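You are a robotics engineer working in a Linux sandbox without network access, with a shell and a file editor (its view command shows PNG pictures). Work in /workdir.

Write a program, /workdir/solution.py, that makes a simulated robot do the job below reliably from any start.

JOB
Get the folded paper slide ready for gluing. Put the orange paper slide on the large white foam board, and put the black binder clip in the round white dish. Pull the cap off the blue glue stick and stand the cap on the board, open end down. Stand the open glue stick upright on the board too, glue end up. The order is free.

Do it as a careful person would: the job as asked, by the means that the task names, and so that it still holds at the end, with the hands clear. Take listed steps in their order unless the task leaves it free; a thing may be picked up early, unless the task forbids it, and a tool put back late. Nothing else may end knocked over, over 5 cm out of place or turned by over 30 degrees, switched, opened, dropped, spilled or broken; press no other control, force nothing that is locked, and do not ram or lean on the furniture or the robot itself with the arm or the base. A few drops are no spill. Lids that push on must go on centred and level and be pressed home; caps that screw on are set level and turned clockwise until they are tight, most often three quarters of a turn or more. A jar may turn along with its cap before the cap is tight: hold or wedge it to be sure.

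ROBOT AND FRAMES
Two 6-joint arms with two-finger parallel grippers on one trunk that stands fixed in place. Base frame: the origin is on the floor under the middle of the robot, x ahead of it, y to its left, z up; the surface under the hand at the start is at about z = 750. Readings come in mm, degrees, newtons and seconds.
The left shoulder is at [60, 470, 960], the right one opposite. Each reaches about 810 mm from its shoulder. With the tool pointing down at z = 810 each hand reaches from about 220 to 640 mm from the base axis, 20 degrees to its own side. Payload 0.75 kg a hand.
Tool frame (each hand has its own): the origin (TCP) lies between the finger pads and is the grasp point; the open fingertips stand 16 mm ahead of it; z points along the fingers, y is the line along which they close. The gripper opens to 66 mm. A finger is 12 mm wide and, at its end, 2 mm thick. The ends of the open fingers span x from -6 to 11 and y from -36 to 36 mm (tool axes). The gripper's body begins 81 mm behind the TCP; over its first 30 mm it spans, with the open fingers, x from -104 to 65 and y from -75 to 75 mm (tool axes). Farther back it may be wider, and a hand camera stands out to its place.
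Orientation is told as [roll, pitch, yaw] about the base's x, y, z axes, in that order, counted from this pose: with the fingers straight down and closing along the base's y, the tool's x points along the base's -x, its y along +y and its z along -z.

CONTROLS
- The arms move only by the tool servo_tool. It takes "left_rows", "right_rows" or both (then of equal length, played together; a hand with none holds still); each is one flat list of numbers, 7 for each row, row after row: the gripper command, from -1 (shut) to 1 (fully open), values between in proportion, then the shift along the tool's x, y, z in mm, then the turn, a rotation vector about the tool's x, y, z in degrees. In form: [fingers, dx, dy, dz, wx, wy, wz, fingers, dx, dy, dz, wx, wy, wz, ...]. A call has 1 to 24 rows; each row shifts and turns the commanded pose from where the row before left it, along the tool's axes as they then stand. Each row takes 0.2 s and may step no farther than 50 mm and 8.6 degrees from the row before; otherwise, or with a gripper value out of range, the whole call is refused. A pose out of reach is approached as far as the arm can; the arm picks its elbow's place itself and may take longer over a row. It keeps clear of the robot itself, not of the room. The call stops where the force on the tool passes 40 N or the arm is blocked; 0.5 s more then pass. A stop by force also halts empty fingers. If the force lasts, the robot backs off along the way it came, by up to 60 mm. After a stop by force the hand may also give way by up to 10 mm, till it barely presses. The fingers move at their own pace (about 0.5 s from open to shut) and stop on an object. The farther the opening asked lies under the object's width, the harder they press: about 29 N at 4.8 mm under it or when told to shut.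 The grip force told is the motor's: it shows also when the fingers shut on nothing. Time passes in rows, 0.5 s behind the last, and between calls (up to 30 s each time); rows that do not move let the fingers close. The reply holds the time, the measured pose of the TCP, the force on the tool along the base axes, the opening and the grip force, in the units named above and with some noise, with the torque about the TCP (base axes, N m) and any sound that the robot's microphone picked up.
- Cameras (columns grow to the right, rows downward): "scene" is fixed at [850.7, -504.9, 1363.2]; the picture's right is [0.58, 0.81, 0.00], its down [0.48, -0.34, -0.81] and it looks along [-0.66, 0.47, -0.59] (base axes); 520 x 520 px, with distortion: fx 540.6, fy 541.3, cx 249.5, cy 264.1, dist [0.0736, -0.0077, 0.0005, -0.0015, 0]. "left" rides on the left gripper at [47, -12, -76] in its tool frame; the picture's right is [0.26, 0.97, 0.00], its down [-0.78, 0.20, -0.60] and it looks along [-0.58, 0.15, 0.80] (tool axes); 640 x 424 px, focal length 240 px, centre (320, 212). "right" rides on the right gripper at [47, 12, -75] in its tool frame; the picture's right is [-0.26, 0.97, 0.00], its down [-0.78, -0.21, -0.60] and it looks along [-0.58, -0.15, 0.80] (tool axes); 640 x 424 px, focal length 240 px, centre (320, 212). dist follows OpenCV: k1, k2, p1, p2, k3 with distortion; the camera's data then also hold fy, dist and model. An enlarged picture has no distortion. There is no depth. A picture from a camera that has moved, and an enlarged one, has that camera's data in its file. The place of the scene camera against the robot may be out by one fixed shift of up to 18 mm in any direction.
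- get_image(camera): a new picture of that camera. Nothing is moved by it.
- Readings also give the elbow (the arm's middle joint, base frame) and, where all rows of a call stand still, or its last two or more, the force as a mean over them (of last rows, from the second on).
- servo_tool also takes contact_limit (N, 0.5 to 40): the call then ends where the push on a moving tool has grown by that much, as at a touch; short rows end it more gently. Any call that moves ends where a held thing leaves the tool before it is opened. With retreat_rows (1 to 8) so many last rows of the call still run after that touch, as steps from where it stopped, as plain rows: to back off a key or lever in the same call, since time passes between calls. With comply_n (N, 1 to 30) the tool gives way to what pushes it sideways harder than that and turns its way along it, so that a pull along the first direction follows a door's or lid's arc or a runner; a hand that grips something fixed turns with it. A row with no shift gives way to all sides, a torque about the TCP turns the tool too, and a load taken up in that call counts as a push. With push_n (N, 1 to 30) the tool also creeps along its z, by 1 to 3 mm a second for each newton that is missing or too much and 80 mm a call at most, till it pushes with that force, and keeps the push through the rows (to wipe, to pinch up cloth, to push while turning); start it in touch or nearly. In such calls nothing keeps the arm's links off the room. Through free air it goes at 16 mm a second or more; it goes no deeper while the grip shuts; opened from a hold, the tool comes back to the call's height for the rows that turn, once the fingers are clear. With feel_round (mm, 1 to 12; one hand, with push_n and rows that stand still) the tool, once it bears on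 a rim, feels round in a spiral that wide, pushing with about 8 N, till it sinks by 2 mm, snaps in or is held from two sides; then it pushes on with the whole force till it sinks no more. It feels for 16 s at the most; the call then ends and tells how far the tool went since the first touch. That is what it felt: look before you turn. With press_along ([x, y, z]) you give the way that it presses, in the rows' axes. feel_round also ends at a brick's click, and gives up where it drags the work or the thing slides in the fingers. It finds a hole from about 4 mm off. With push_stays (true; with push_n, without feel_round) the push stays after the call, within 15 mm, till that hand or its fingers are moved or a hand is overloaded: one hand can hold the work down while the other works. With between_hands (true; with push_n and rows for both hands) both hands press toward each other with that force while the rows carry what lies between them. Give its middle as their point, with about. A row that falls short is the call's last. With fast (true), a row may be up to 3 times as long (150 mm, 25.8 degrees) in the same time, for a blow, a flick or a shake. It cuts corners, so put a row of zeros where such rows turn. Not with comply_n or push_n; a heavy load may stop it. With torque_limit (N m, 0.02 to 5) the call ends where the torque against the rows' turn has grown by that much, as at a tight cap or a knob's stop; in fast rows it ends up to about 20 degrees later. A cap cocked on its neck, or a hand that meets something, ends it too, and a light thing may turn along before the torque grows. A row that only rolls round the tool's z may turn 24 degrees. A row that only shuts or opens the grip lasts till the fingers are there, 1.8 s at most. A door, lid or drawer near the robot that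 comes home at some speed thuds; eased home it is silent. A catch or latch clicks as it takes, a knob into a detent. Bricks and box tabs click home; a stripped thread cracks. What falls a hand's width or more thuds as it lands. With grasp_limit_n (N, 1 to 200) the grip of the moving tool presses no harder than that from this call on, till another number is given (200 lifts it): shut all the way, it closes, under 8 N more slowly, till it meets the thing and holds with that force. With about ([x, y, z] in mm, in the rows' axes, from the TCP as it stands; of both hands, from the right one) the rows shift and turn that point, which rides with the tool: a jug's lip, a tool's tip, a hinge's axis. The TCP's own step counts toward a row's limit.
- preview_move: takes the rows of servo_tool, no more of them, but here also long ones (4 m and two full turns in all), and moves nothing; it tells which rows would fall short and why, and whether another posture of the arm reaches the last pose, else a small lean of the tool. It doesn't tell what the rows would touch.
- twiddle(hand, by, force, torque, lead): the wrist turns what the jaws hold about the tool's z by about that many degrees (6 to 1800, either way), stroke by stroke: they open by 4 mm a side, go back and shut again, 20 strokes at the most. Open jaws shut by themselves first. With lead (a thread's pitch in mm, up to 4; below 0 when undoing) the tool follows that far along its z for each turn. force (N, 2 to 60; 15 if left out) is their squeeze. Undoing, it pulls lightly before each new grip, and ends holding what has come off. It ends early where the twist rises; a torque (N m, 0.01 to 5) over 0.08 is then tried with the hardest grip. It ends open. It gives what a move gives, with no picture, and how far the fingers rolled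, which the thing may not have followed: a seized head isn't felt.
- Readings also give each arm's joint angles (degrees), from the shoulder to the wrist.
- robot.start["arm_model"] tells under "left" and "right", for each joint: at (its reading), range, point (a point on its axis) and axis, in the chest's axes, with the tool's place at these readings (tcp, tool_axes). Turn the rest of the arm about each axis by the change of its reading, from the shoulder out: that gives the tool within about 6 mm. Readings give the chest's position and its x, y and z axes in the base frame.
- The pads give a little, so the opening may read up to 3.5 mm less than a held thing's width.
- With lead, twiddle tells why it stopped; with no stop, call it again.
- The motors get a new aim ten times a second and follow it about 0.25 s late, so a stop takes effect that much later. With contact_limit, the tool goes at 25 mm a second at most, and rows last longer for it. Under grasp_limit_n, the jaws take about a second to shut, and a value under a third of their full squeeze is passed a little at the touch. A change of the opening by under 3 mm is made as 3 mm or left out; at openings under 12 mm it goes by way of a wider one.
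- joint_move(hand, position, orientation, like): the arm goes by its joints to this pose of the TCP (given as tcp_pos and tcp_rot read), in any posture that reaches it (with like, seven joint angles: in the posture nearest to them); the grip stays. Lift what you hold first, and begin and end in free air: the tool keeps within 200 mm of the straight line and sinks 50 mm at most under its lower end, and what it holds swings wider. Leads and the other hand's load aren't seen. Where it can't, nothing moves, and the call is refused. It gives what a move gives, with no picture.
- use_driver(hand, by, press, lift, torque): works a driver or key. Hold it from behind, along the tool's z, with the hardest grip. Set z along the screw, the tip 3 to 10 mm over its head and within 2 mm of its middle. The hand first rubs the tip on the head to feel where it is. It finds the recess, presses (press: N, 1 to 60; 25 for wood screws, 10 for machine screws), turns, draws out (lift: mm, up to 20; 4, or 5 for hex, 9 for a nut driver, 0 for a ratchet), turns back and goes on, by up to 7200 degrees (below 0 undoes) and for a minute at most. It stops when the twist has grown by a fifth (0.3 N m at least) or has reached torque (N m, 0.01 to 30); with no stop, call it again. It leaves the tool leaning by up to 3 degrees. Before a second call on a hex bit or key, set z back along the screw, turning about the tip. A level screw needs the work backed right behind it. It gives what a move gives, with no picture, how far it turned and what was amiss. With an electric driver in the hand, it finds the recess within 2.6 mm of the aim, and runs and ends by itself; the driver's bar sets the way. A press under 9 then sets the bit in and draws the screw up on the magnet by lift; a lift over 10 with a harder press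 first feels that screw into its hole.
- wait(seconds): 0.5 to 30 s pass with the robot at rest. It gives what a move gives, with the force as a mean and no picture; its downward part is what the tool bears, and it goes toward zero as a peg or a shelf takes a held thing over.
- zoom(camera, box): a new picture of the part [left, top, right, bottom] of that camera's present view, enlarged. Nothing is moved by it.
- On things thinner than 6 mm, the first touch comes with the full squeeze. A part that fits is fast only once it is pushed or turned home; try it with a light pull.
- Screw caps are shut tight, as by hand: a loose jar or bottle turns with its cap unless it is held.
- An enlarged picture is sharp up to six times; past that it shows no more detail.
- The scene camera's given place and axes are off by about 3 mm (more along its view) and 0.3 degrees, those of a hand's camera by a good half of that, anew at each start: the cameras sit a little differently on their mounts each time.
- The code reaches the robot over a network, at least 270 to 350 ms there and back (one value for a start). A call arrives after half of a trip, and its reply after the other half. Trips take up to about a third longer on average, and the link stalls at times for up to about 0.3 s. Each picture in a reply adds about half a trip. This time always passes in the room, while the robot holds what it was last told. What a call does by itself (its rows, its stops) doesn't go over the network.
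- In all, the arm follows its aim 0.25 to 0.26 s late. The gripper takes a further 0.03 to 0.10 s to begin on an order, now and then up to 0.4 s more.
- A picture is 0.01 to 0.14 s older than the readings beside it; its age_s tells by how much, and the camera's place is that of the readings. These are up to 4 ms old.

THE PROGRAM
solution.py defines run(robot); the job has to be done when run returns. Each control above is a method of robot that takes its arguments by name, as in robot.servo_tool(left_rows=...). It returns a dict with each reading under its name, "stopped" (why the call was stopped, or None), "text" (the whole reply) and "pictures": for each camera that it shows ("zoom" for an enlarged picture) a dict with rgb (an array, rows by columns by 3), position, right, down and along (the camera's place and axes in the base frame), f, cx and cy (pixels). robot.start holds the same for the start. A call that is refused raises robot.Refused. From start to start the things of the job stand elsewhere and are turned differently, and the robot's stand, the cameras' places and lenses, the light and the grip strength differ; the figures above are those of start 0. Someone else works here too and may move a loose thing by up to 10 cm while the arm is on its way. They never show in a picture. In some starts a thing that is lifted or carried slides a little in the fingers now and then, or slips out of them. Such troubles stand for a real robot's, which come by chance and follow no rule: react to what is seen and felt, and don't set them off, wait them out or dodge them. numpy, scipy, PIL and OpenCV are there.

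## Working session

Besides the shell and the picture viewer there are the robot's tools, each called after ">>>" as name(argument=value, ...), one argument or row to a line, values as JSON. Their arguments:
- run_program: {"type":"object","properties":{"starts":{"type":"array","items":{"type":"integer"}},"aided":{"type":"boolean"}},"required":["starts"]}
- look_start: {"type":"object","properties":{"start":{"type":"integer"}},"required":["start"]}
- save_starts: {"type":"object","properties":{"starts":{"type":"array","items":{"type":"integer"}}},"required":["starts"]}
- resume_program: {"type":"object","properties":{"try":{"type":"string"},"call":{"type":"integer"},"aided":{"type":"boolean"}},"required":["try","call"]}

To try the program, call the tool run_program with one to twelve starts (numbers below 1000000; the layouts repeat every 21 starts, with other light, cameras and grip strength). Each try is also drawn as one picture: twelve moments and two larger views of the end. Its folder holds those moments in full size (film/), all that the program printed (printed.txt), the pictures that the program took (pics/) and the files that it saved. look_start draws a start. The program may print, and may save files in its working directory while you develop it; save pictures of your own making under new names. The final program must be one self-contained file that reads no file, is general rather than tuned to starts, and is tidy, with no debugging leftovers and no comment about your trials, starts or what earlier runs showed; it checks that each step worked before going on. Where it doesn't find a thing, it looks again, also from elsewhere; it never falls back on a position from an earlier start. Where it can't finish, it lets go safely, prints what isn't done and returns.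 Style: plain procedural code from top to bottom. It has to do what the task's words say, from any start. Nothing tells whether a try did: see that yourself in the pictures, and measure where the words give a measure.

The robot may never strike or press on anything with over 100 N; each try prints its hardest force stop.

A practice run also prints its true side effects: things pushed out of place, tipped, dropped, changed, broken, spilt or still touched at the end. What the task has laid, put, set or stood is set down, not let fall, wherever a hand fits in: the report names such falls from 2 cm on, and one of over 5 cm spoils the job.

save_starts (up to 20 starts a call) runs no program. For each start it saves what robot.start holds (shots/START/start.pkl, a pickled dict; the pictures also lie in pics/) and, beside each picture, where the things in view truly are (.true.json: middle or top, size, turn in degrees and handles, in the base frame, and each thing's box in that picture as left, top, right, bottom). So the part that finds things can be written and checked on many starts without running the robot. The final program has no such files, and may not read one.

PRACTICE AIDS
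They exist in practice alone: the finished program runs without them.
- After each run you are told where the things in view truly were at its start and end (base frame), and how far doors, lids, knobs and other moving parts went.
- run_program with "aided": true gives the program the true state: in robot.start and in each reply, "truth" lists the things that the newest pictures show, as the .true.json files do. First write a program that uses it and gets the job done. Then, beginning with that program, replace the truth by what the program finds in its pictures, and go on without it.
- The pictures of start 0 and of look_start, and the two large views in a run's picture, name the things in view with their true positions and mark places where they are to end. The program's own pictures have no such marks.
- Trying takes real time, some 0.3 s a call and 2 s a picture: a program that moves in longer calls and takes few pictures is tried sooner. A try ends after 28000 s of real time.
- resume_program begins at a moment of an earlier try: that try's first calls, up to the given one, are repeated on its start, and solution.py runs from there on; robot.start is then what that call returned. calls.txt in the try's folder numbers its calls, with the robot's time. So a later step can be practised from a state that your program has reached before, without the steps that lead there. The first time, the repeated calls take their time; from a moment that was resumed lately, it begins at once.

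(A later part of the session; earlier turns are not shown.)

```bash
cd /workdir && ls && wc -l src/*.py && cat src/10_base.py
```

```text
an1.py
an2.py
an3.py
an4.py
an5.py
build.sh
cal0.pkl
devlib.py
dv.py
lg.py
mont.py
pics
reach.py
reg0.pkl
runs
shots
show.py
solution.py
src
src_v1
start0
t1.py
tab.py
v1.py
v2.py
v3.py
v4.py
v5.py
v6.py
vis.py
  535 src/10_base.py
  124 src/20_vision.py
  242 src/25_things.py
  420 src/30_handling.py
  141 src/40_job.py
   47 src/dev_collect.py
   59 src/dev_pull.py
   28 src/dev_wrap.py
 1596 total
"""Get the folded paper slide ready for gluing.

The hands' true poses are found by matching the table's grain in the hand cameras against a map of it
from the scene camera. Things are found by colour and measured by fitting their outlines.
Units are millimetres and degrees; places are in the base frame.
"""
import itertools

import cv2
import numpy as np
from scipy.optimize import least_squares
from scipy.spatial.transform import Rotation

HANDS = ("left", "right")
TABLE = 750.0
UP = np.array([0.0, 0.0, 1.0])
FINGERS_DOWN = np.diag([-1.0, 1.0, -1.0])
JOINTS = [0, 1, 3, 4, 5, 6]         # the third joint of the readings does not move
WIDE = 66.0                         # full opening
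PAD = np.array([3.0, 0.0, 8.0])     # middle of the finger pads in tool axes
HAND_LENGTH = 200.0                 # wrist to TCP
REACH = 592.0                       # shoulder to wrist, short of a stretched arm
CLEAR = TABLE + 135.0               # TCP height that passes over all things
LOOK_BACK = 110.0                   # from how far back along the fingers a thing is first measured
PLINTH = (182.0, 836.0)             # front and top of the robot's own plinth
STIFFNESS = np.array([200, 230, 350, 90, 100, 30.0])    # of the joints, in N m a radian

# The parts of the job, each with the forms that its thing can have.
PARTS = {"standing the open glue stick on the board": ("shut stick", "open stick"),
         "standing the cap on the board": ("cap",),
         "putting the slide on the board": ("slide",),
         "putting the clip in the dish": ("clip",)}
# For each thing: its width between the fingers, their opening before and after, and how high it is carried.
WIDTH = {"shut stick": 19.5, "open stick": 19, "cap": 19.5, "slide": 0, "clip": 31}
OPENING = {"shut stick": 44, "open stick": 44, "cap": 40, "slide": 16, "clip": 44}
CARRY_HEIGHT = {"shut stick": 10, "open stick": 10, "cap": 10, "slide": 25, "clip": 20}
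# How far from its foot a round thing is gripped, standing and lying.
GRIP_HEIGHT = {"shut stick": 75, "open stick": 42, "cap": 15}
LYING_GRIP = {"shut stick": 46, "open stick": 40, "cap": 14}
# Where the things may go on the board, the best place first.
STICK_SPOTS = [(x, y) for y in (-80, -95, -55) for x in (0, -35, 35)]
CAP_SPOTS = [(x, y) for y in (-30, -5, -60, -90, 30) for x in (0, 45, -45)]
SLIDE_SPOTS = [(0, 58), (0, 70), (0, 40), (0, 0), (0, -55)]
DESTINATION = {"shut stick": ("board", STICK_SPOTS), "open stick": ("board", STICK_SPOTS), "cap": ("board", CAP_SPOTS),
               "slide": ("board", SLIDE_SPOTS), "clip": ("dish", [(0, 0)])}

# Calibration vector: scene camera shift and turn, then for each arm its joint offsets, the sag of four
# joints, and a shift and turn of the tool.
SCENE_PART = slice(0, 6)
ARM_PART = {"left": slice(6, 22), "right": slice(22, 38)}
NO_ERROR = np.zeros(16)
ARM_SPREAD = [2, 1, 1, 3, 2, 4] + [1] * 4 + [2] * 3 + [0.3] * 3
CALIBRATION_SPREAD = np.array([12] * 3 + [0.35] * 3 + ARM_SPREAD * 2, float)
ARM_DRIFT = np.array([0] * 10 + [0.5] * 3 + [0.08] * 3)
MAP_BOX = (130, 800, -540, 540)     # x and y range of the table's map, one pixel a millimetre

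# The corners of a shut finger's two convex parts, in tool axes.
BLADE = [(8, 0.4, 18.5), (-2.6, 0.4, 18.5), (-27, 6.5, -56.5), (20.6, 6.5, -41.5), (18.5, 24.3, -34.5), (-27, 24, -56.5)]
KNUCKLE = [(x, y, z) for x, z in ((22, -40), (30, -47), (29, -58), (24, -72), (-27, -72), (-27, -56)) for y in (5, 24)]


class Failed(Exception):
    """A step did not work out."""


# ---------------------------------------------------------------- geometry and kinematics

def turn(vector):
    """Rotation matrix of a rotation vector."""
    return cv2.Rodrigues(np.radians(np.asarray(vector, float)))[0]


def turn_between(a, b):
    """Rotation vector, in base axes, that takes the axes a to the axes b."""
    return Rotation.from_matrix(b @ a.T).as_rotvec(degrees=True)


def swing(a, b):
    """The least turn that takes the direction a to the direction b."""
    axis = np.cross(a, b)
    return turn(axis / (np.linalg.norm(axis) + 1e-12) * np.degrees(np.arctan2(np.linalg.norm(axis), np.dot(a, b))))


def attitude(heading, tilt=0.0, lean=0.0):
    """Tool axes: the fingers point down, tilted toward the heading and leaning to its left."""
    return turn([0, 0, heading]) @ turn([lean, 0, 0]) @ turn([0, -tilt, 0]) @ FINGERS_DOWN


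def level(heading):
    return np.array([np.cos(np.radians(heading)), np.sin(np.radians(heading)), 0.0])


def heading_of(vector):
    return np.degrees(np.arctan2(vector[1], vector[0]))


def wrap(angle, period=360.0):
    return (angle + period / 2) % period - period / 2


def at_height(point, z):
    return np.array([point[0], point[1], z], float)


def apart(a, b):
    """Distance on the table."""
    return float(np.hypot(a[0] - b[0], a[1] - b[1]))


def chain(arm, q):
    """TCP, tool axes and Jacobian (per radian) of the ideal arm."""
    rot, shift, axes, points = np.eye(3), np.zeros(3), [], []
    for axis, point, angle in zip(arm["axis"], arm["point"], q - arm["zero"]):
        axes.append(rot @ axis)
        points.append(rot @ point + shift)
        step = turn(axis * angle)
        shift = shift + rot @ (point - step @ point)
        rot = rot @ step
    tcp = rot @ arm["tcp"] + shift
    return tcp, rot @ arm["axes"], np.vstack([np.cross(axes, tcp - np.array(points)).T, np.transpose(axes)])


def forward(arm, q, error=NO_ERROR):
    """TCP, tool axes and Jacobian at the read joint angles q, for an arm with the given errors."""
    tcp, axes, jacobian = chain(arm, q)
    if not error.any():
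        return tcp, axes, jacobian
    bent = q + error[:6]
    bent[1:5] += error[6:10] * jacobian[2, 1:5] / 500
    tcp, axes, jacobian = chain(arm, bent)
    return tcp + axes @ error[10:13], axes @ turn(error[13:]), jacobian


def inverse(arm, tcp, axes, seed, error=NO_ERROR):
    """Joint angles near the seed for a tool pose, or None."""
    q, weight = np.array(seed, float), np.array([1, 1, 1, 200, 200, 200.0])
    for _ in range(40):
        p, r, jacobian = forward(arm, q, error)
        miss = weight * np.r_[tcp - p, np.radians(turn_between(r, axes))]
        if np.abs(miss).max() < 0.02:
            return q
        a = jacobian * weight[:, None]
        step = np.linalg.solve(a.T @ a + 4 * np.eye(6), a.T @ miss)
        q += np.degrees(step * min(1.0, 0.3 / np.abs(step).max()))
    return None


def new_arm(start, hand):
    model, chest = start["arm_model"][hand], np.array(start["chest position"], float)
    axis = np.array(model["axis"], float)[JOINTS]
    arm = {"axis": axis / np.linalg.norm(axis, axis=1)[:, None],
           "point": np.array(model["point"], float)[JOINTS] + chest,
           "zero": np.array(model["at"], float)[JOINTS],
           "range": np.array(model["range"], float)[JOINTS],
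           "tcp": np.array(model["tcp"], float) + chest,
           "axes": Rotation.from_matrix(np.transpose(model["tool_axes"])).as_matrix(),
           "play": np.zeros((2, 6)), "opening": WIDE, "matches": 0, "held": None, "aim_known": True}
    arm["shoulder"] = arm["point"][1]
    tcp, axes = read_pose(start, hand)
    picture = start["pictures"][hand]
    arm["camera_place"] = axes.T @ (picture["position"] - tcp)
    arm["camera_axes"] = axes.T @ camera_axes(picture)
    arm["camera_shift"] = np.zeros(3)
    arm["q"] = inverse(arm, tcp, axes, arm["zero"])
    arm["aim"] = arm["q"].copy()
    return arm


def read_pose(reply, hand):
    rot = Rotation.from_euler("xyz", reply[hand + "_tcp_rot"], degrees=True).as_matrix()
    return np.array(reply[hand + "_tcp_pos"], float), rot @ FINGERS_DOWN


def new_state(robot):
    """All that the program knows: the robot's readings, its calibration and where the things are."""
    state = {"robot": robot, "now": robot.start, "calibration": np.zeros(38),
             "covariance": np.diag(CALIBRATION_SPREAD ** 2), "places": {}, "lost": {}, "laid": set(), "cap_axis": UP,
             "tries": dict.fromkeys(PARTS, 8)}
    for hand in HANDS:
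        state[hand] = new_arm(robot.start, hand)
    return state


def error_of(state, hand):
    return state["calibration"][ARM_PART[hand]]


def pose_of(state, hand):
    """Where the hand truly is."""
    return forward(state[hand], state[hand]["q"], error_of(state, hand))[:2]


def posture_for(state, hand, tcp, axes):
    """Joint angles for a true tool pose, clear of the joints' limits and of a straight wrist, or None."""
    arm = state[hand]
    wrist = tcp - HAND_LENGTH * axes[:, 2]
    if not 200 < np.linalg.norm(wrist - arm["shoulder"]) < REACH:
        return None
    side = arm["axis"][0][2]
    bearing = heading_of(wrist - arm["shoulder"])
    heading = heading_of(np.cross(axes[:, 1], UP))
    q = np.array([side * bearing, 35, 80, 0, 65, side * wrap(bearing - heading)])
    upright = attitude(heading)
    for share in (0.0, 0.4, 0.7, 1.0):
        between = turn(share * turn_between(upright, axes)) @ upright
        q = inverse(arm, wrist + HAND_LENGTH * between[:, 2], between, q, error_of(state, hand))
        if q is None:
            return None
    inside = np.all(q > arm["range"][:, 0] + 6) and np.all(q < arm["range"][:, 1] - 6)
    return q if inside and q[4] > 14 else None


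# ---------------------------------------------------------------- moving

def take_readings(state, reply):
    state["now"] = reply
    for hand in HANDS:
        seed = np.array(reply[hand + "_joint angles"], float)[JOINTS]
        q = inverse(state[hand], *read_pose(reply, hand), seed)
        state[hand]["q"] = seed if q is None else q


def play_of(arm, q):
    """By how much each joint's aim has to lead it, backward and forward, to overcome its friction."""
    tcp, axes, _ = chain(arm, q)
    lever = apart(tcp - HAND_LENGTH * axes[:, 2], arm["shoulder"])
    usual = np.array([[-0.2, 0.65 - 0.0048 * lever, -0.45, -0.25, -0.3, -0.25], [0.2, 0.72, 0.45, 0.25, 0.3, 0.25]])
    return usual + arm["play"]


def rows_through(arm, aims):
    """Rows that take the commanded pose through these joint aims."""
    rows, (tcp, axes, _) = [], chain(arm, arm["aim"])
    for aim in aims:
        goal, goal_axes, _ = chain(arm, aim)
        shift, spin = goal - tcp, turn_between(axes, goal_axes)
        count = int(max(np.linalg.norm(shift) / 48, np.linalg.norm(spin) / 8.3)) + 1
        for _ in range(count):
            rows.append([2 * arm["opening"] / WIDE - 1, *(axes.T @ shift / count), *(axes.T @ spin / count)])
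            axes = turn(spin / count) @ axes
        tcp = goal
    return rows


def lose(state, hand):
    """Note that the held thing has slipped out, and where to look for it."""
    name, state[hand]["held"] = state[hand]["held"][0], None
    state["places"].pop(name, None)
    state["lost"][name] = at_height(pose_of(state, hand)[0], TABLE)
    raise Failed("the %s has slipped out" % name)


def send(state, aims, **options):
    """Command each named hand's joint aims in turn. Tells whether no arm was stopped or fell short."""
    rows = {hand: rows_through(state[hand], aims[hand]) for hand in aims}
    for first in range(0, max(map(len, rows.values())), 24):
        flat = {hand + "_rows": np.ravel(rows[hand][first:first + 24]).tolist() for hand in aims}
        reply = state["robot"].servo_tool(**flat, **options)
        take_readings(state, reply)
        if reply["stopped"] or any("out of reach" in key for key in reply):
            print("a move ended early:", reply["stopped"] or "out of reach")
            for hand in aims:
                state[hand].update(aim=state[hand]["q"].copy(), aim_known=False)
            for hand in aims:
                if state[hand]["held"] and "(%s hand): the held thing left" % hand in (reply["stopped"] or ""):
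                    lose(state, hand)
            return False
    for hand in aims:
        state[hand]["aim"] = np.array(aims[hand][-1])
    return True


def follow(state, hand, path, learn=True):
    """Move through joint postures, each joint's aim leading it by its play."""
    arm = state[hand]
    lead, way, last, aims = arm["aim"] - arm["q"], np.zeros(6), arm["q"], []
    for q in path:
        moving = np.abs(q - last) > [0.03, 0.035, 0.06, 0.15, 0.12, 0.2]
        way = np.where(moving, np.sign(q - last), way)
        last = np.where(moving, q, last)
        play = play_of(arm, q)
        aims.append(last + np.where(way > 0, play[1], np.where(way < 0, play[0], lead)))
    if not send(state, {hand: aims + aims[-1:]}):
        raise Failed("the %s hand could not finish a move" % hand)
    if learn and not arm["aim_known"]:
        arm.update(aim=arm["aim"] + arm["q"] - last, aim_known=True)
    elif learn:
        surprise = np.clip(last - arm["q"], -0.6, 0.6) * (way != 0)
        arm["play"] += surprise * np.array([np.where(way < 0, 0.55, 0.25), np.where(way > 0, 0.55, 0.25)])


def line(state, hand, tcp, axes=None, step=20.0, learn=True):
    """Move the TCP along a straight line, by so many millimetres a row."""
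    arm = state[hand]
    start, start_axes = pose_of(state, hand)
    spin = np.zeros(3) if axes is None else turn_between(start_axes, axes)
    count = int(max(np.linalg.norm(tcp - start) / step, np.linalg.norm(spin) / (step / 4))) + 1
    q, path = arm["q"], []
    for share in np.arange(1, count + 1) / count:
        q = inverse(arm, start + share * (tcp - start), turn(share * spin) @ start_axes, q, error_of(state, hand))
        if q is None:
            raise Failed("a place is out of the %s hand's reach" % hand)
        path.append(q)
    follow(state, hand, path, learn)


def settle(state, hand, tcp, axes, within=1.2, tries=6):
    """Work off what the joints' friction leaves of a move. Returns the remaining distance."""
    arm = state[hand]
    for _ in range(tries):
        here, here_axes, jacobian = forward(arm, arm["q"], error_of(state, hand))
        if np.linalg.norm(turn_between(here_axes, axes)) > 1.3 or np.linalg.norm(tcp - here) > 8:
            line(state, hand, tcp, axes)
        elif np.linalg.norm(tcp - here) > within:
            change = np.degrees(np.linalg.solve(jacobian[:3, :3], tcp - here))
            follow(state, hand, [arm["q"] + np.r_[change, 0, 0, 0]])
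        else:
            break
    return np.linalg.norm(tcp - pose_of(state, hand)[0])


def travel(state, hand, tcp, axes):
    """Go to a far pose: up, across above all things, and down."""
    arm, error = state[hand], error_of(state, hand)
    here, here_axes = pose_of(state, hand)
    if here[2] < CLEAR - 10:
        line(state, hand, at_height(here, CLEAR), here_axes, step=30)
    above = at_height(tcp, max(tcp[2], CLEAR))
    goal = posture_for(state, hand, above, axes)
    if goal is None:
        raise Failed("a place is out of the %s hand's reach" % hand)
    start, path = arm["q"], []
    count = int(np.max(np.abs(goal - start) / [4, 4, 5, 7, 7, 7])) + 1
    for share in np.arange(1, count + 1) / count:
        q = start + share * (goal - start)
        p, r, _ = forward(arm, q, error)
        if p[2] < CLEAR - 10:
            raised = inverse(arm, at_height(p, CLEAR - 10), r, q, error)
            q = q if raised is None else raised
        path.append(q)
    follow(state, hand, path)
    if tcp[2] < above[2]:
        line(state, hand, tcp, axes)


def grip(state, hand, opening, force=200.0):
    """Open or shut the fingers with the arm at rest. Returns the opening that they come to."""
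    arm = state[hand]
    arm["opening"] = opening
    send(state, {hand: [arm["aim"]] * 3}, grasp_limit_n=force)
    return state["now"][hand + "_opening"]


# ---------------------------------------------------------------- cameras

def camera_axes(picture):
    return Rotation.from_matrix(np.column_stack([picture["right"], picture["down"], picture["along"]])).as_matrix()


def camera_of(state, view, calibration=None):
    """True place and axes of the camera that took a view."""
    calibration = state["calibration"] if calibration is None else calibration
    if view["camera"] == "scene":
        error = calibration[SCENE_PART]
        return view["position"] + error[:3], turn(error[3:]) @ camera_axes(view)
    arm = state[view["camera"]]
    tcp, axes, _ = forward(arm, view["q"], calibration[ARM_PART[view["camera"]]])
    return tcp + axes @ (arm["camera_place"] + arm["camera_shift"]), axes @ arm["camera_axes"]


def project(view, camera, points):
    """Pixels of points; those behind the camera land far outside the picture."""
    local = (np.asarray(points) - camera[0]) @ camera[1]
    depth = np.maximum(local[..., 2], 1.0)
    x, y = local[..., 0] / depth, local[..., 1] / depth
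    if "dist" in view:
        k1, k2, p1, p2, k3 = view["dist"]
        r = np.minimum(x * x + y * y, 2.0)
        gain = 1 + r * (k1 + r * (k2 + r * k3))
        x, y = x * gain + 2 * p1 * x * y + p2 * (r + 2 * x * x), y * gain + p1 * (r + 2 * y * y) + 2 * p2 * x * y
    pixels = np.stack([view["cx"] + view["f"] * x, view["cy"] + view.get("fy", view["f"]) * y], -1)
    return np.where(local[..., 2:] > 1, np.clip(pixels, -2e4, 2e4), -2e4)


def rays_of(view, camera, pixels):
    pixels = np.asarray(pixels, float).reshape(-1, 1, 2)
    matrix = np.array([[view["f"], 0, view["cx"]], [0, view.get("fy", view["f"]), view["cy"]], [0, 0, 1]])
    flat = cv2.undistortPoints(pixels, matrix, np.array(view.get("dist", [0.0] * 5), float))[:, 0]
    return np.c_[flat, np.ones(len(flat))] @ camera[1].T


def meet_level(origin, rays, z=TABLE):
    """Where rays meet a level plane; those that never do land far away."""
    return origin + rays * ((z - origin[2]) / np.minimum(rays[..., 2:], -1e-3))


def as_view(state, camera, picture):
    """A picture with its camera's name and, for a hand's camera, the arm's posture."""
    view = dict(picture, camera=camera)
    if camera != "scene":
        arm = state[camera]
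        axes = camera_axes(picture) @ arm["camera_axes"].T
        q = inverse(arm, picture["position"] - axes @ arm["camera_place"], axes, arm["q"])
        arm["q"] = view["q"] = arm["q"] if q is None else q
        view["opening"] = state["now"][camera + "_opening"]
        view["mount"] = (arm["camera_place"] + arm["camera_shift"], arm["camera_axes"])
    return view


def snap(state, camera):
    return as_view(state, camera, state["robot"].get_image(camera=camera)["pictures"][camera])


def zoom(state, camera, box):
    reply = state["robot"].zoom(camera=camera, box=[int(round(value)) for value in box])
    return as_view(state, camera, reply["pictures"]["zoom"])


# ---------------------------------------------------------------- calibration on the table's grain

def table_grid(box):
    x, y = np.meshgrid(np.arange(box[0], box[1]), np.arange(box[2], box[3]), indexing="ij")
    return np.stack([x, y, np.full(x.shape, TABLE)], -1).astype(np.float32)


def grain_of(view, camera, points):
    """The table's fine pattern at a grid of points, scaled to even contrast; zero where no table shows."""
    pixels = project(view, camera, points).astype(np.float32)
    image = cv2.remap(view["rgb"], pixels[..., 0], pixels[..., 1], cv2.INTER_LINEAR)
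    hue, saturation, value = cv2.split(cv2.cvtColor(cv2.GaussianBlur(image, (0, 0), 1), cv2.COLOR_RGB2HSV))
    wood = (hue > 4) & (hue < 30) & (saturation > 25) & (saturation < 140) & (value > 45)
    wood = cv2.erode(wood.astype(np.uint8), np.ones((7, 7), np.uint8)).astype(np.float32)
    grey = np.log(cv2.cvtColor(image, cv2.COLOR_RGB2GRAY).astype(np.float32) + 5)

    def blur(values, width):
        return cv2.GaussianBlur(values * wood, (0, 0), width) / (cv2.GaussianBlur(wood, (0, 0), width) + 1e-4)

    fine = blur(grey, 0.8) - blur(grey, 2.5)
    return wood * fine / np.sqrt(blur(fine * fine, 6) + 1e-6)


def map_table(state):
    """Map the table's grain from enlarged scene pictures, by the scene camera's given place."""
    scene = state["robot"].start["pictures"]["scene"]
    given = (scene["position"], camera_axes(scene))
    size = scene["rgb"].shape[0]
    work = project(scene, given, table_grid((230, 660, -400, 420))[::10, ::10]).reshape(-1, 2)
    work = work[np.all((work > 0) & (work < size), axis=1)]
    side, grid = size * 0.3, table_grid(MAP_BOX)
    low, high = work.min(0), work.max(0)
    corners = [np.linspace(a, max(a, b - side), int(np.ceil((b - a) / side))) for a, b in zip(low, high)]
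    total, count = np.zeros(grid.shape[:2], np.float32), np.zeros(grid.shape[:2], np.float32)
    for left in np.minimum(corners[0], size - side):
        for top in np.minimum(corners[1], size - side):
            if np.all((work > [left, top]) & (work < [left + side, top + side]), axis=1).sum() > 100:
                grain = grain_of(zoom(state, "scene", [left, top, left + side, top + side]), given, grid)
                total += grain
                count += grain != 0
    state["map"] = total / np.maximum(count, 1)


def map_to_table(state, points, calibration):
    """Where points of the map truly lie."""
    given, error = state["robot"].start["pictures"]["scene"]["position"], calibration[SCENE_PART]
    return meet_level(given + error[:3], (points - given) @ turn(error[3:]).T)


def match_grain(state, view, calibration, search):
    """Pixels of a hand's view and the points of the map that show the same grain."""
    half, table_map = 16, state["map"]
    camera = camera_of(state, view, calibration)
    grid = table_grid(MAP_BOX)
    points = map_to_table(state, grid, calibration)
    grain = grain_of(view, camera, points)
    coarseness = np.sum((points - camera[0]) ** 2, axis=-1) / (camera[0][2] - TABLE) / view["f"]
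    seen, found, edge = [], [], half + search
    for i in range(edge, grain.shape[0] - edge, 14):
        for j in range(edge, grain.shape[1] - edge, 14):
            if coarseness[i, j] > 2.2 or grain[i, j] == 0:
                continue
            patch, around = grain[i - half:i + half, j - half:j + half], table_map[i - edge:i + edge, j - edge:j + edge]
            if np.mean(patch != 0) < 0.85 or np.mean(around != 0) < 0.4:
                continue
            score = cv2.matchTemplate(around, patch, cv2.TM_CCORR) / patch.size
            a, b = np.unravel_index(score.argmax(), score.shape)
            if 0 < a < 2 * search and 0 < b < 2 * search and score[a, b] > 0.25:
                fine = [(s[2] - s[0]) / (4 * s[1] - 2 * s[0] - 2 * s[2] + 1e-9)
                        for s in (score[a - 1:a + 2, b], score[a, b - 1:b + 2])]
                seen.append(points[i, j])
                found.append(grid[i, j] + [a + fine[0] - search, b + fine[1] - search, 0])
    if len(seen) < 12:
        return None
    seen, found = np.array(seen), np.array(found)
    agree = cv2.findHomography(seen[:, :2], found[:, :2], cv2.RANSAC, 2.0, maxIters=5000)[1]
    if agree is None or agree.sum() < max(12, 0.4 * len(seen)):
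        return None
    agree = agree.ravel() > 0
    return project(view, camera, seen[agree]), found[agree]


def calibrate(state, view):
    """Update the calibration from a hand's view (an iterated Kalman step). Tells whether the grain matched."""
    prior, covariance = state["calibration"], state["covariance"].copy()
    part = ARM_PART[view["camera"]]
    covariance[part, part] += np.diag(ARM_DRIFT ** 2)
    root = np.linalg.cholesky(covariance)
    calibration = prior
    for search in (45 if state[view["camera"]]["matches"] < 3 else 22, 4):
        match = match_grain(state, view, calibration, search)
        if match is None:
            return False
        pixels, points = match
        weight = 2 * min(1.0, np.sqrt(30 / len(points)))

        def misses(scaled):
            guess = prior + root @ scaled
            camera = camera_of(state, view, guess)
            gap = meet_level(camera[0], rays_of(view, camera, pixels)) - map_to_table(state, points, guess)
            return np.r_[weight * gap[:, :2].ravel(), scaled]

        fit = least_squares(misses, np.linalg.solve(root, calibration - prior), method="lm", x_scale=1.0)
        calibration = prior + root @ fit.x
    if np.sum(fit.x ** 2) > 80:
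        return False
    state[view["camera"]]["matches"] += 1
    state["calibration"] = calibration
    state["covariance"] = root @ np.linalg.inv(fit.jac.T @ fit.jac) @ root.T
    return True


def look(state, hand):
    """A new view from a hand's camera, which also serves the calibration."""
    view = snap(state, hand)
    view["matched"] = calibrate(state, view)
    return view
```

```bash
cd /workdir && cat src/20_vision.py src/25_things.py
```

```text
# ---------------------------------------------------------------- outlines

def colours_of(view):
    """Masks of the things' colours, judged against the wood of the table."""
    if "colours" not in view:
        red, green, blue = cv2.split(np.log(cv2.GaussianBlur(view["rgb"].astype(np.float32), (0, 0), 0.6) + 8))
        light, warmth = (red + green + blue) / 3, red - blue
        wood = (warmth > 0.15) & (warmth < 0.8) & (red - green > 0.2 * warmth) & (light > 4.2)
        light = light - (np.median(light[wood]) if wood.mean() > 0.02 else 5.0)
        warmth = warmth - (np.median(warmth[wood]) if wood.mean() > 0.02 else 0.42)
        darkness = -(light + np.maximum(warmth, 0)) * (warmth > -0.72)
        view["colours"] = {"orange": (warmth > np.maximum(0.27 - 0.6 * light, 0.07)) & (red - green > 0.25 * (red - blue)),
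                           "blue": warmth < -0.72,
                           "black": darkness > 0.8,
                           "pale": (warmth < -0.2) & (warmth > -0.72) & (light > -0.9),
                           "white": (warmth < -0.32) & (warmth > -0.72) & (light > -0.4),
                           "wood": (np.abs(warmth) < 0.15) & (light > -0.6),
                           "dim": light < -0.5, "light": light, "warmth": warmth, "darkness": darkness}
    return view["colours"]


def filled(mask, crack=3):
    """A mask with its cracks and holes closed."""
    closed = cv2.morphologyEx(mask.astype(np.uint8), cv2.MORPH_CLOSE, np.ones((crack, crack), np.uint8))
    return cv2.drawContours(closed, cv2.findContours(closed, cv2.RETR_EXTERNAL, cv2.CHAIN_APPROX_SIMPLE)[0], -1, 1, -1)


def finger_parts(opening):
    """Convex parts of both fingers in tool axes: the two blades first."""
    return [np.array(part) * [1, side, 1] + [0, side * opening / 2, 0] for part in (BLADE, KNUCKLE) for side in (-1, 1)]


def hull_of(view, camera, points):
    pixels = project(view, camera, points)
    return pixels[cv2.convexHull(pixels.astype(np.float32), returnPoints=False)[:, 0]]


def outside_by(hull, pixels):
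    """How far pixels lie outside a convex outline; below zero inside."""
    along = np.roll(hull, -1, axis=0) - hull
    normals = along[:, ::-1] * [1, -1] / (np.linalg.norm(along, axis=1, keepdims=True) + 1e-9)
    return np.max(pixels @ normals.T - np.sum(hull * normals, axis=1), axis=1)


def open_sight(view):
    """Mask of what the camera's own fingers do not hide."""
    sight = np.ones(view["rgb"].shape[:2], np.uint8)
    if "mount" in view:
        for part in finger_parts(view["opening"]):
            cv2.fillConvexPoly(sight, np.int32(hull_of(view, view["mount"], part)), 0)
        sight = cv2.erode(sight, np.ones((2 * int(view["f"] / 60) + 1,) * 2, np.uint8))
    return sight > 0


def paint(view, camera, parts, pixels, softness):
    """How much of a thing's colour shows at these pixels. Its parts are (points, coloured), each convex."""
    shade = np.zeros(len(pixels))
    for points, coloured in sorted(parts, key=lambda part: -np.linalg.norm(part[0].mean(0) - camera[0])):
        cover = 0.5 - 0.5 * np.tanh(0.85 * outside_by(hull_of(view, camera, points), pixels) / softness)
        shade += cover * (coloured - shade)
    return shade


def window_round(view, camera, parts, margin, count):
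    """An even sample of the pixels round a thing, which of them are in the picture, and the thing's size in pixels."""
    limit = np.array(view["rgb"].shape[1::-1])
    pixels = np.clip(project(view, camera, np.vstack([points for points, coloured in parts if coloured])), -limit, 2 * limit)
    size = np.sqrt(np.prod(np.ptp(pixels, axis=0)) + 1)
    low, high = np.int32(pixels.min(0) - margin * size - 2), np.int32(pixels.max(0) + margin * size + 2)
    step = max(1, int(np.sqrt(np.prod(high - low) / count)))
    pixels = np.mgrid[low[0]:high[0]:step, low[1]:high[1]:step].reshape(2, -1).T
    return pixels, np.all((pixels >= 0) & (pixels < limit), axis=1), size


def fit_outline(sight, parts_at, guess, blurs=(0.06, 0.0), stay=0.01, least_seen=0.5):
    """Fit the figures that place a thing to a sight of it: (view, camera, mask of its colour, mask of what is seen).

    The figures stay near the guess with the given weight. Returns them and how well thing and mask then overlap, from 0 to 1.
    """
    view, camera, mask, seen = sight
    for blur in blurs:
        pixels, inside, size = window_round(view, camera, parts_at(guess), 0.2, 12000)
        softness = max(0.8, min(blur * size, 7.0), 0.012 * size)
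        weight = cv2.GaussianBlur(seen.astype(np.float32), (0, 0), softness)
        shown = cv2.GaussianBlur((mask & seen).astype(np.float32), (0, 0), softness) / (weight + 1e-6)
        pixels = pixels[inside]
        pixels = pixels[seen[pixels[:, 1], pixels[:, 0]]]
        edge = paint(view, camera, parts_at(guess), pixels, 2 * softness)
        pixels = pixels[(edge > 0.02) & (edge < 0.98)]
        pixels = pixels[::len(pixels) // 900 + 1]
        if len(pixels) < 20:
            return guess, 0.0

        def misses(change):
            due = paint(view, camera, parts_at(guess + change), pixels, softness)
            return np.r_[due - shown[pixels[:, 1], pixels[:, 0]], stay * change]

        guess = guess + least_squares(misses, np.zeros(len(guess)), method="lm", x_scale=1.0, ftol=1e-3,
                                      max_nfev=20 * len(guess)).x
    pixels, inside, _ = window_round(view, camera, parts_at(guess), 0.15, 3000)
    due = paint(view, camera, parts_at(guess), pixels, 0.3) > 0.5
    columns, rows = (pixels * inside[:, None]).T
    shown, visible = mask[rows, columns], seen[rows, columns] & inside
    return guess, np.sum(due & shown & visible) / max(np.sum((due | shown) & visible), least_seen * np.sum(due), 1)


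def fit_fingers(state, hand, views):
    """Find how far a hand's camera sits from its given place, by where the open fingertips show."""
    view = views[0]
    mask = np.all([colours_of(other)["dim"] for other in views], axis=0)
    tips = np.zeros(mask.shape, np.uint8)
    for blade in finger_parts(view["opening"])[:2]:
        cv2.fillConvexPoly(tips, np.int32(hull_of(view, view["mount"], 0.6 * blade[:2].mean(0) + 0.4 * blade)), 1)
    seen = cv2.dilate(tips, np.ones((21, 21), np.uint8)) > 0
    solid = cv2.morphologyEx(mask.astype(np.uint8), cv2.MORPH_CLOSE, np.ones((15, 15), np.uint8)) > 0

    def blades(shift):
        return [(blade - shift, True) for blade in finger_parts(view["opening"])[:2]]

    shift, _ = fit_outline((view, view["mount"], solid, seen), blades, np.zeros(3), (0.02, 0.0))
    if np.linalg.norm(shift) < 11:
        state[hand]["camera_shift"] = shift


# ---------------------------------------------------------------- the things

def drum(radius, low, high, top_radius=None):
    ring = np.array([level(angle) for angle in range(0, 360, 15)])
    return np.vstack([ring * radius + low * UP, ring * (top_radius or radius) + high * UP])


def mirrored(corners):
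    return np.array([(x, side * y, z) for x, y, z in corners for side in (-1, 1)], float)


# Each thing's colour and its convex parts as (corners, coloured), from the middle of its foot. The main part is first.
TUBE = [(drum(10, 0, 12), False), (drum(10, 12, 17), True), (drum(10, 17, 53), False)]
SHAPES = {
    "board": ("white", [(mirrored([(x, 120, z) for x in (-85, 85) for z in (0, 5)]), True)]),
    "dish": ("pale", [(drum(42, 0, 46, 44.5), True)]),
    "slide": ("orange", [(mirrored([(-63, 14, 0), (-64.5, 19.5, 8.5), (36, 14, 16), (34.5, 19, 24.5)]), True),
                         (mirrored([(36, 14, 16), (46, 14, 0), (58, 14, 0), (57, 14, 16)]), True)]),
    "clip": ("black", [(mirrored([(-9.5, 16, 0), (-9.5, 16, 2), (9.5, 16, 0), (7.5, 16, 13.5)]), True)]),
    "shut stick": ("blue", [(drum(10.2, 53, 83, 10.5), True)] + TUBE),
    "open stick": ("blue", [(drum(10, 53, 70, 8.2), True), (drum(6.5, 69.9, 70), False)] + TUBE),
    "cap": ("blue", [(drum(10.5, 0, 23), True)]),
}
CLIP_WIRES = mirrored([(9, 7, 0), (20, 8, 0), (28, 5, 0), (12, 7, 14), (22, 6, 24)])
ROUND = ("shut stick", "open stick", "cap")
STANDING, LYING = np.eye(3), turn([0, 90, 0])
WORK_BOX = (200, 700, -470, 420)
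BLACK_DEPTHS = (0.6, 0.8, 1.0, 1.2)


def placed(name, point, axes):
    return [(corners @ axes.T + point, coloured) for corners, coloured in SHAPES[name][1]]


def corners_of(name, point, axes):
    parts = [corners for corners, _ in SHAPES[name][1]] + ([CLIP_WIRES] if name == "clip" else [])
    return np.vstack(parts) @ axes.T + point


def middle_of(name, place):
    return place[0] + place[1] @ SHAPES[name][1][0][0].mean(0)


def stands(place):
    return place[1][2, 2] > 0.9


def lies(place):
    return abs(place[1][2, 2]) < 0.5


def on_board(state, points, margin=0.0):
    board = state["places"].get("board")
    return board is not None and bool(np.all(np.abs((points - board[0]) @ board[1])[..., :2] < [85 - margin, 120 - margin]))


def in_dish(state, point):
    return "dish" in state["places"] and apart(point, state["places"]["dish"][0]) < 36


def ground_at(state, name, point):
    """Height of what a thing rests on at this place."""
    if name != "board" and on_board(state, point):
        return TABLE + 5
    return TABLE + 8 if name == "clip" and in_dish(state, point) else TABLE


def covered_by(view, camera, corners):
    """Mask of a convex body."""
    return cv2.fillConvexPoly(np.zeros(view["rgb"].shape[:2], np.uint8), np.int32(hull_of(view, camera, corners)), 1) > 0


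def grown(corners, factor):
    return corners.mean(0) + factor * (corners - corners.mean(0))


def stands_out(view, camera, corners):
    """Whether a body shows much darker than what is round it, as shade does not; from 0 to 1."""
    darkness, body = colours_of(view)["darkness"], covered_by(view, camera, corners)
    border = covered_by(view, camera, grown(corners, 1.5)) & ~body & open_sight(view)
    if not (body.any() and border.any()):
        return 0.0
    return np.clip((np.median(darkness[body]) - np.percentile(darkness[border], 70)) / 0.45, 0, 1)


def sights_of(state, view, name):
    """What a view shows of a thing's colour, and where it can tell. Black is taken at several depths, as shade comes near it."""
    colours, camera, seen = colours_of(view), camera_of(state, view), open_sight(view)
    twin = {"cap": "open stick", "open stick": "cap"}.get(name)
    if twin in state["places"]:
        for corners, coloured in placed(twin, *state["places"][twin]):
            if coloured:
                seen &= ~covered_by(view, camera, grown(corners, 1.35))
    if name == "board":
        seen &= colours["white"] | ~(colours["pale"] | colours["black"])
    masks = [colours[SHAPES[name][0]]]
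    if name == "clip":
        masks = [filled(colours["darkness"] * seen > depth, 5 if "mount" in view else 3) > 0 for depth in BLACK_DEPTHS]
    return [(view, camera, mask & seen, seen) for mask in masks]


def fit_resting(state, sight, name, point, yaw, rest, blurs=(0.06, 0.0)):
    """Fit a resting thing whose main part is near a point. Returns its place (point, axes) and the overlap."""
    ground, middle = ground_at(state, name, point), SHAPES[name][1][0][0].mean(0)
    ground -= corners_of(name, np.zeros(3), rest)[:, 2].min()

    def place(figures):
        axes = turn([0, 0, figures[2]]) @ rest if len(figures) > 2 else rest
        return at_height(figures[:2] - (axes @ middle)[:2], ground), axes

    figures = np.array(point[:2] if yaw is None else [point[0], point[1], yaw], float)
    figures, overlap = fit_outline(sight, lambda guess: placed(name, *place(guess)), figures, blurs,
                                   least_seen=0.6 if rest is STANDING else 1.0)
    if name == "clip" and blurs:
        overlap *= stands_out(*sight[:2], placed(name, *place(figures))[0][0])
    return place(figures), overlap - (0 if rest is STANDING else 0.06)


def blob_place(view, camera, body, middle, area):
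    """The place on the table where a body would show as this blob, or None. A flat view tells the range by size."""
    ray, centre = rays_of(view, camera, middle)[0], body.mean(0)

    def area_at(point):
        return cv2.contourArea(hull_of(view, camera, body - centre + point).astype(np.float32))

    point = meet_level(camera[0], ray, TABLE + centre[2])
    if ray[2] > -0.25 * np.linalg.norm(ray):
        point = camera[0] + 300 * ray * np.sqrt(area_at(camera[0] + 300 * ray) / area)
    inside = WORK_BOX[0] < point[0] < WORK_BOX[1] and WORK_BOX[2] < point[1] < WORK_BOX[3]
    if inside and abs(point[2] - TABLE - centre[2]) < 25 and 0.3 < area / (area_at(point) + 1) < 2.5:
        return at_height(point, TABLE)
    return None


def spot_dish(state, view, near, within):
    """The place where a pale ring as wide and as high as the dish's rim shows best, and how much of it does."""
    box, step, edge = WORK_BOX, 2, 50
    if near is not None:
        box, step = (near[0] - within, near[0] + within, near[1] - within, near[1] + within), 1
    grid = table_grid(np.add(box, [-edge, edge, -edge, edge]))[::step, ::step] + np.float32(46 * UP)
    pixels = project(view, camera_of(state, view), grid).astype(np.float32)
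    colours = colours_of(view)
    seen = open_sight(view)
    light, warmth, pale, hidden = (cv2.remap(np.float32(layer), pixels[..., 0], pixels[..., 1], cv2.INTER_LINEAR)
                                   for layer in (colours["light"], colours["warmth"], colours["pale"] & seen, ~seen))
    edge, shown, due = edge // step, 0, 0

    def ring(layer, radius, angle):
        i, j = edge + np.int32(np.round(radius / step * level(angle)[:2]))
        return layer[i:layer.shape[0] - 2 * edge + i, j:layer.shape[1] - 2 * edge + j]

    for angle in range(0, 360, 10):
        rim = ring(light, 42.5, angle)
        outer = np.maximum(rim - ring(light, 48, angle), ring(warmth, 48, angle) - ring(warmth, 42.5, angle))
        inner = rim - ring(light, 37, angle)
        shown = shown + ring(pale, 42.5, angle) * (np.clip(outer / 0.2, 0, 1) + np.clip(inner / 0.15, 0, 1)) / 2
        due = due + 1 - ring(hidden, 42.5, angle)
    score = shown / np.maximum(due, 24)
    i, j = np.unravel_index(cv2.GaussianBlur(score, (0, 0), 1.5 / step).argmax(), score.shape)
    return (at_height(grid[edge + i, edge + j], TABLE), STANDING), float(score[i, j])


def spot(state, view, name, near=None, within=140.0):
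    """Fits of a thing in a view, anywhere on the table or near a point, as (place, overlap); the best first."""
    if name == "dish":
        return [spot_dish(state, view, near, within)]
    fits = []
    for sight, rest in itertools.product(sights_of(state, view, name), (STANDING, LYING) if name in ROUND else (STANDING,)):
        solid = cv2.morphologyEx(filled(sight[2]), cv2.MORPH_OPEN, np.ones((3, 3), np.uint8))
        _, _, stats, middles = cv2.connectedComponentsWithStats(solid)
        body = SHAPES[name][1][0][0] @ rest.T - corners_of(name, np.zeros(3), rest)[:, 2].min() * UP
        yaws = [None] if rest is STANDING and name in ROUND else range(0, 360, 20)
        for area, middle in zip(stats[1:, cv2.CC_STAT_AREA], middles[1:]):
            point = blob_place(view, sight[1], body, middle, area) if area > 25 else None
            if point is not None and (near is None or apart(point, near) < within):
                best = sorted(yaws, key=lambda yaw: -fit_resting(state, sight, name, point, yaw, rest, ())[1])
                fits += [fit_resting(state, sight, name, point, yaw, rest) for yaw in best[:4]]
    distinct = []
    for place, overlap in sorted(fits, key=lambda fit: -fit[1]):
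        if all(apart(place[0], better[0]) > 25 for better, _ in distinct):
            distinct.append((place, overlap))
    return distinct


def refit(state, view, name):
    """Fit a thing in a view, starting from its known place. Returns its place and the overlap."""
    place = state["places"][name]
    rest, yaw = (LYING, heading_of(place[1][:, 2])) if lies(place) else (STANDING, heading_of(place[1][:, 0]))
    yaws = [None] if rest is STANDING and name in ROUND else [yaw, yaw + 180]
    return max((fit_resting(state, sight, name, middle_of(name, place), yaw, rest)
                for sight in sights_of(state, view, name) for yaw in yaws), key=lambda fit: fit[1])


def shows_hollow(state, view, place):
    """Whether the upper end of a standing cap is its open one: then it is much darker within than at its rim."""
    def light_at(radius):
        ring = np.array([place[0] + 23 * UP + radius * level(angle) for angle in range(0, 360, 15)])
        pixels = np.float32(project(view, camera_of(state, view), ring))[None]
        return cv2.remap(colours_of(view)["light"], pixels[..., 0], pixels[..., 1], cv2.INTER_LINEAR)

    note("hollow", np.median(light_at(9.3)), np.median(light_at(4)))
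    return np.median(light_at(9.3)) - np.median(light_at(4)) > 0.2


def note_place(state, view, name, place):
    """Note a thing's place. A cap's outline is the same end for end, so its hollow or the way it was left decides."""
    if name == "cap" and (place[1][:, 2] @ state["cap_axis"] < 0 if lies(place) else shows_hollow(state, view, place)):
        place = place[0] + 23 * place[1][:, 2], place[1] @ turn([180, 0, 0])
    state["places"][name] = place


def fit_held(state, view):
    """Measure how far a held round thing has slid or swung in the fingers. Returns its place in tool axes and the overlap."""
    name, (point, axes) = state[view["camera"]]["held"]
    _, _, mask, seen = sights_of(state, view, name)[0]

    def place(figures):
        along, aside, twist = figures[0] * axes[:, 2], [0, figures[1], 0], turn([0, figures[2], 0])
        return PAD + aside + twist @ (point + along - PAD), twist @ axes

    figures, overlap = fit_outline((view, view["mount"], mask, seen), lambda guess: placed(name, *place(guess)),
                                   np.zeros(3), stay=np.array([0.15, 0.15, 1.0 if name == "cap" else 0.15]))
    return place(figures * [1, 0, 1]), overlap


def share_of(view, camera, mask, points):
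    """The share of the points in open sight at which a mask is set."""
    pixels = np.int32(project(view, camera, points))
    columns, rows = pixels[np.all((pixels >= 0) & (pixels < mask.shape[::-1]), axis=1)].T
    return mask[rows, columns][open_sight(view)[rows, columns]].sum() / max(open_sight(view)[rows, columns].sum(), 1)


def share_shown(state, view):
    """How much of the held thing's colour shows where it should."""
    name, held = state[view["camera"]]["held"]
    corners = placed(name, *held)[0][0]
    inside = np.random.default_rng(0).dirichlet(np.ones(len(corners)), 400) @ corners
    share = share_of(view, view["mount"], colours_of(view)[SHAPES[name][0]], inside)
    note("share", share)
    return share
```

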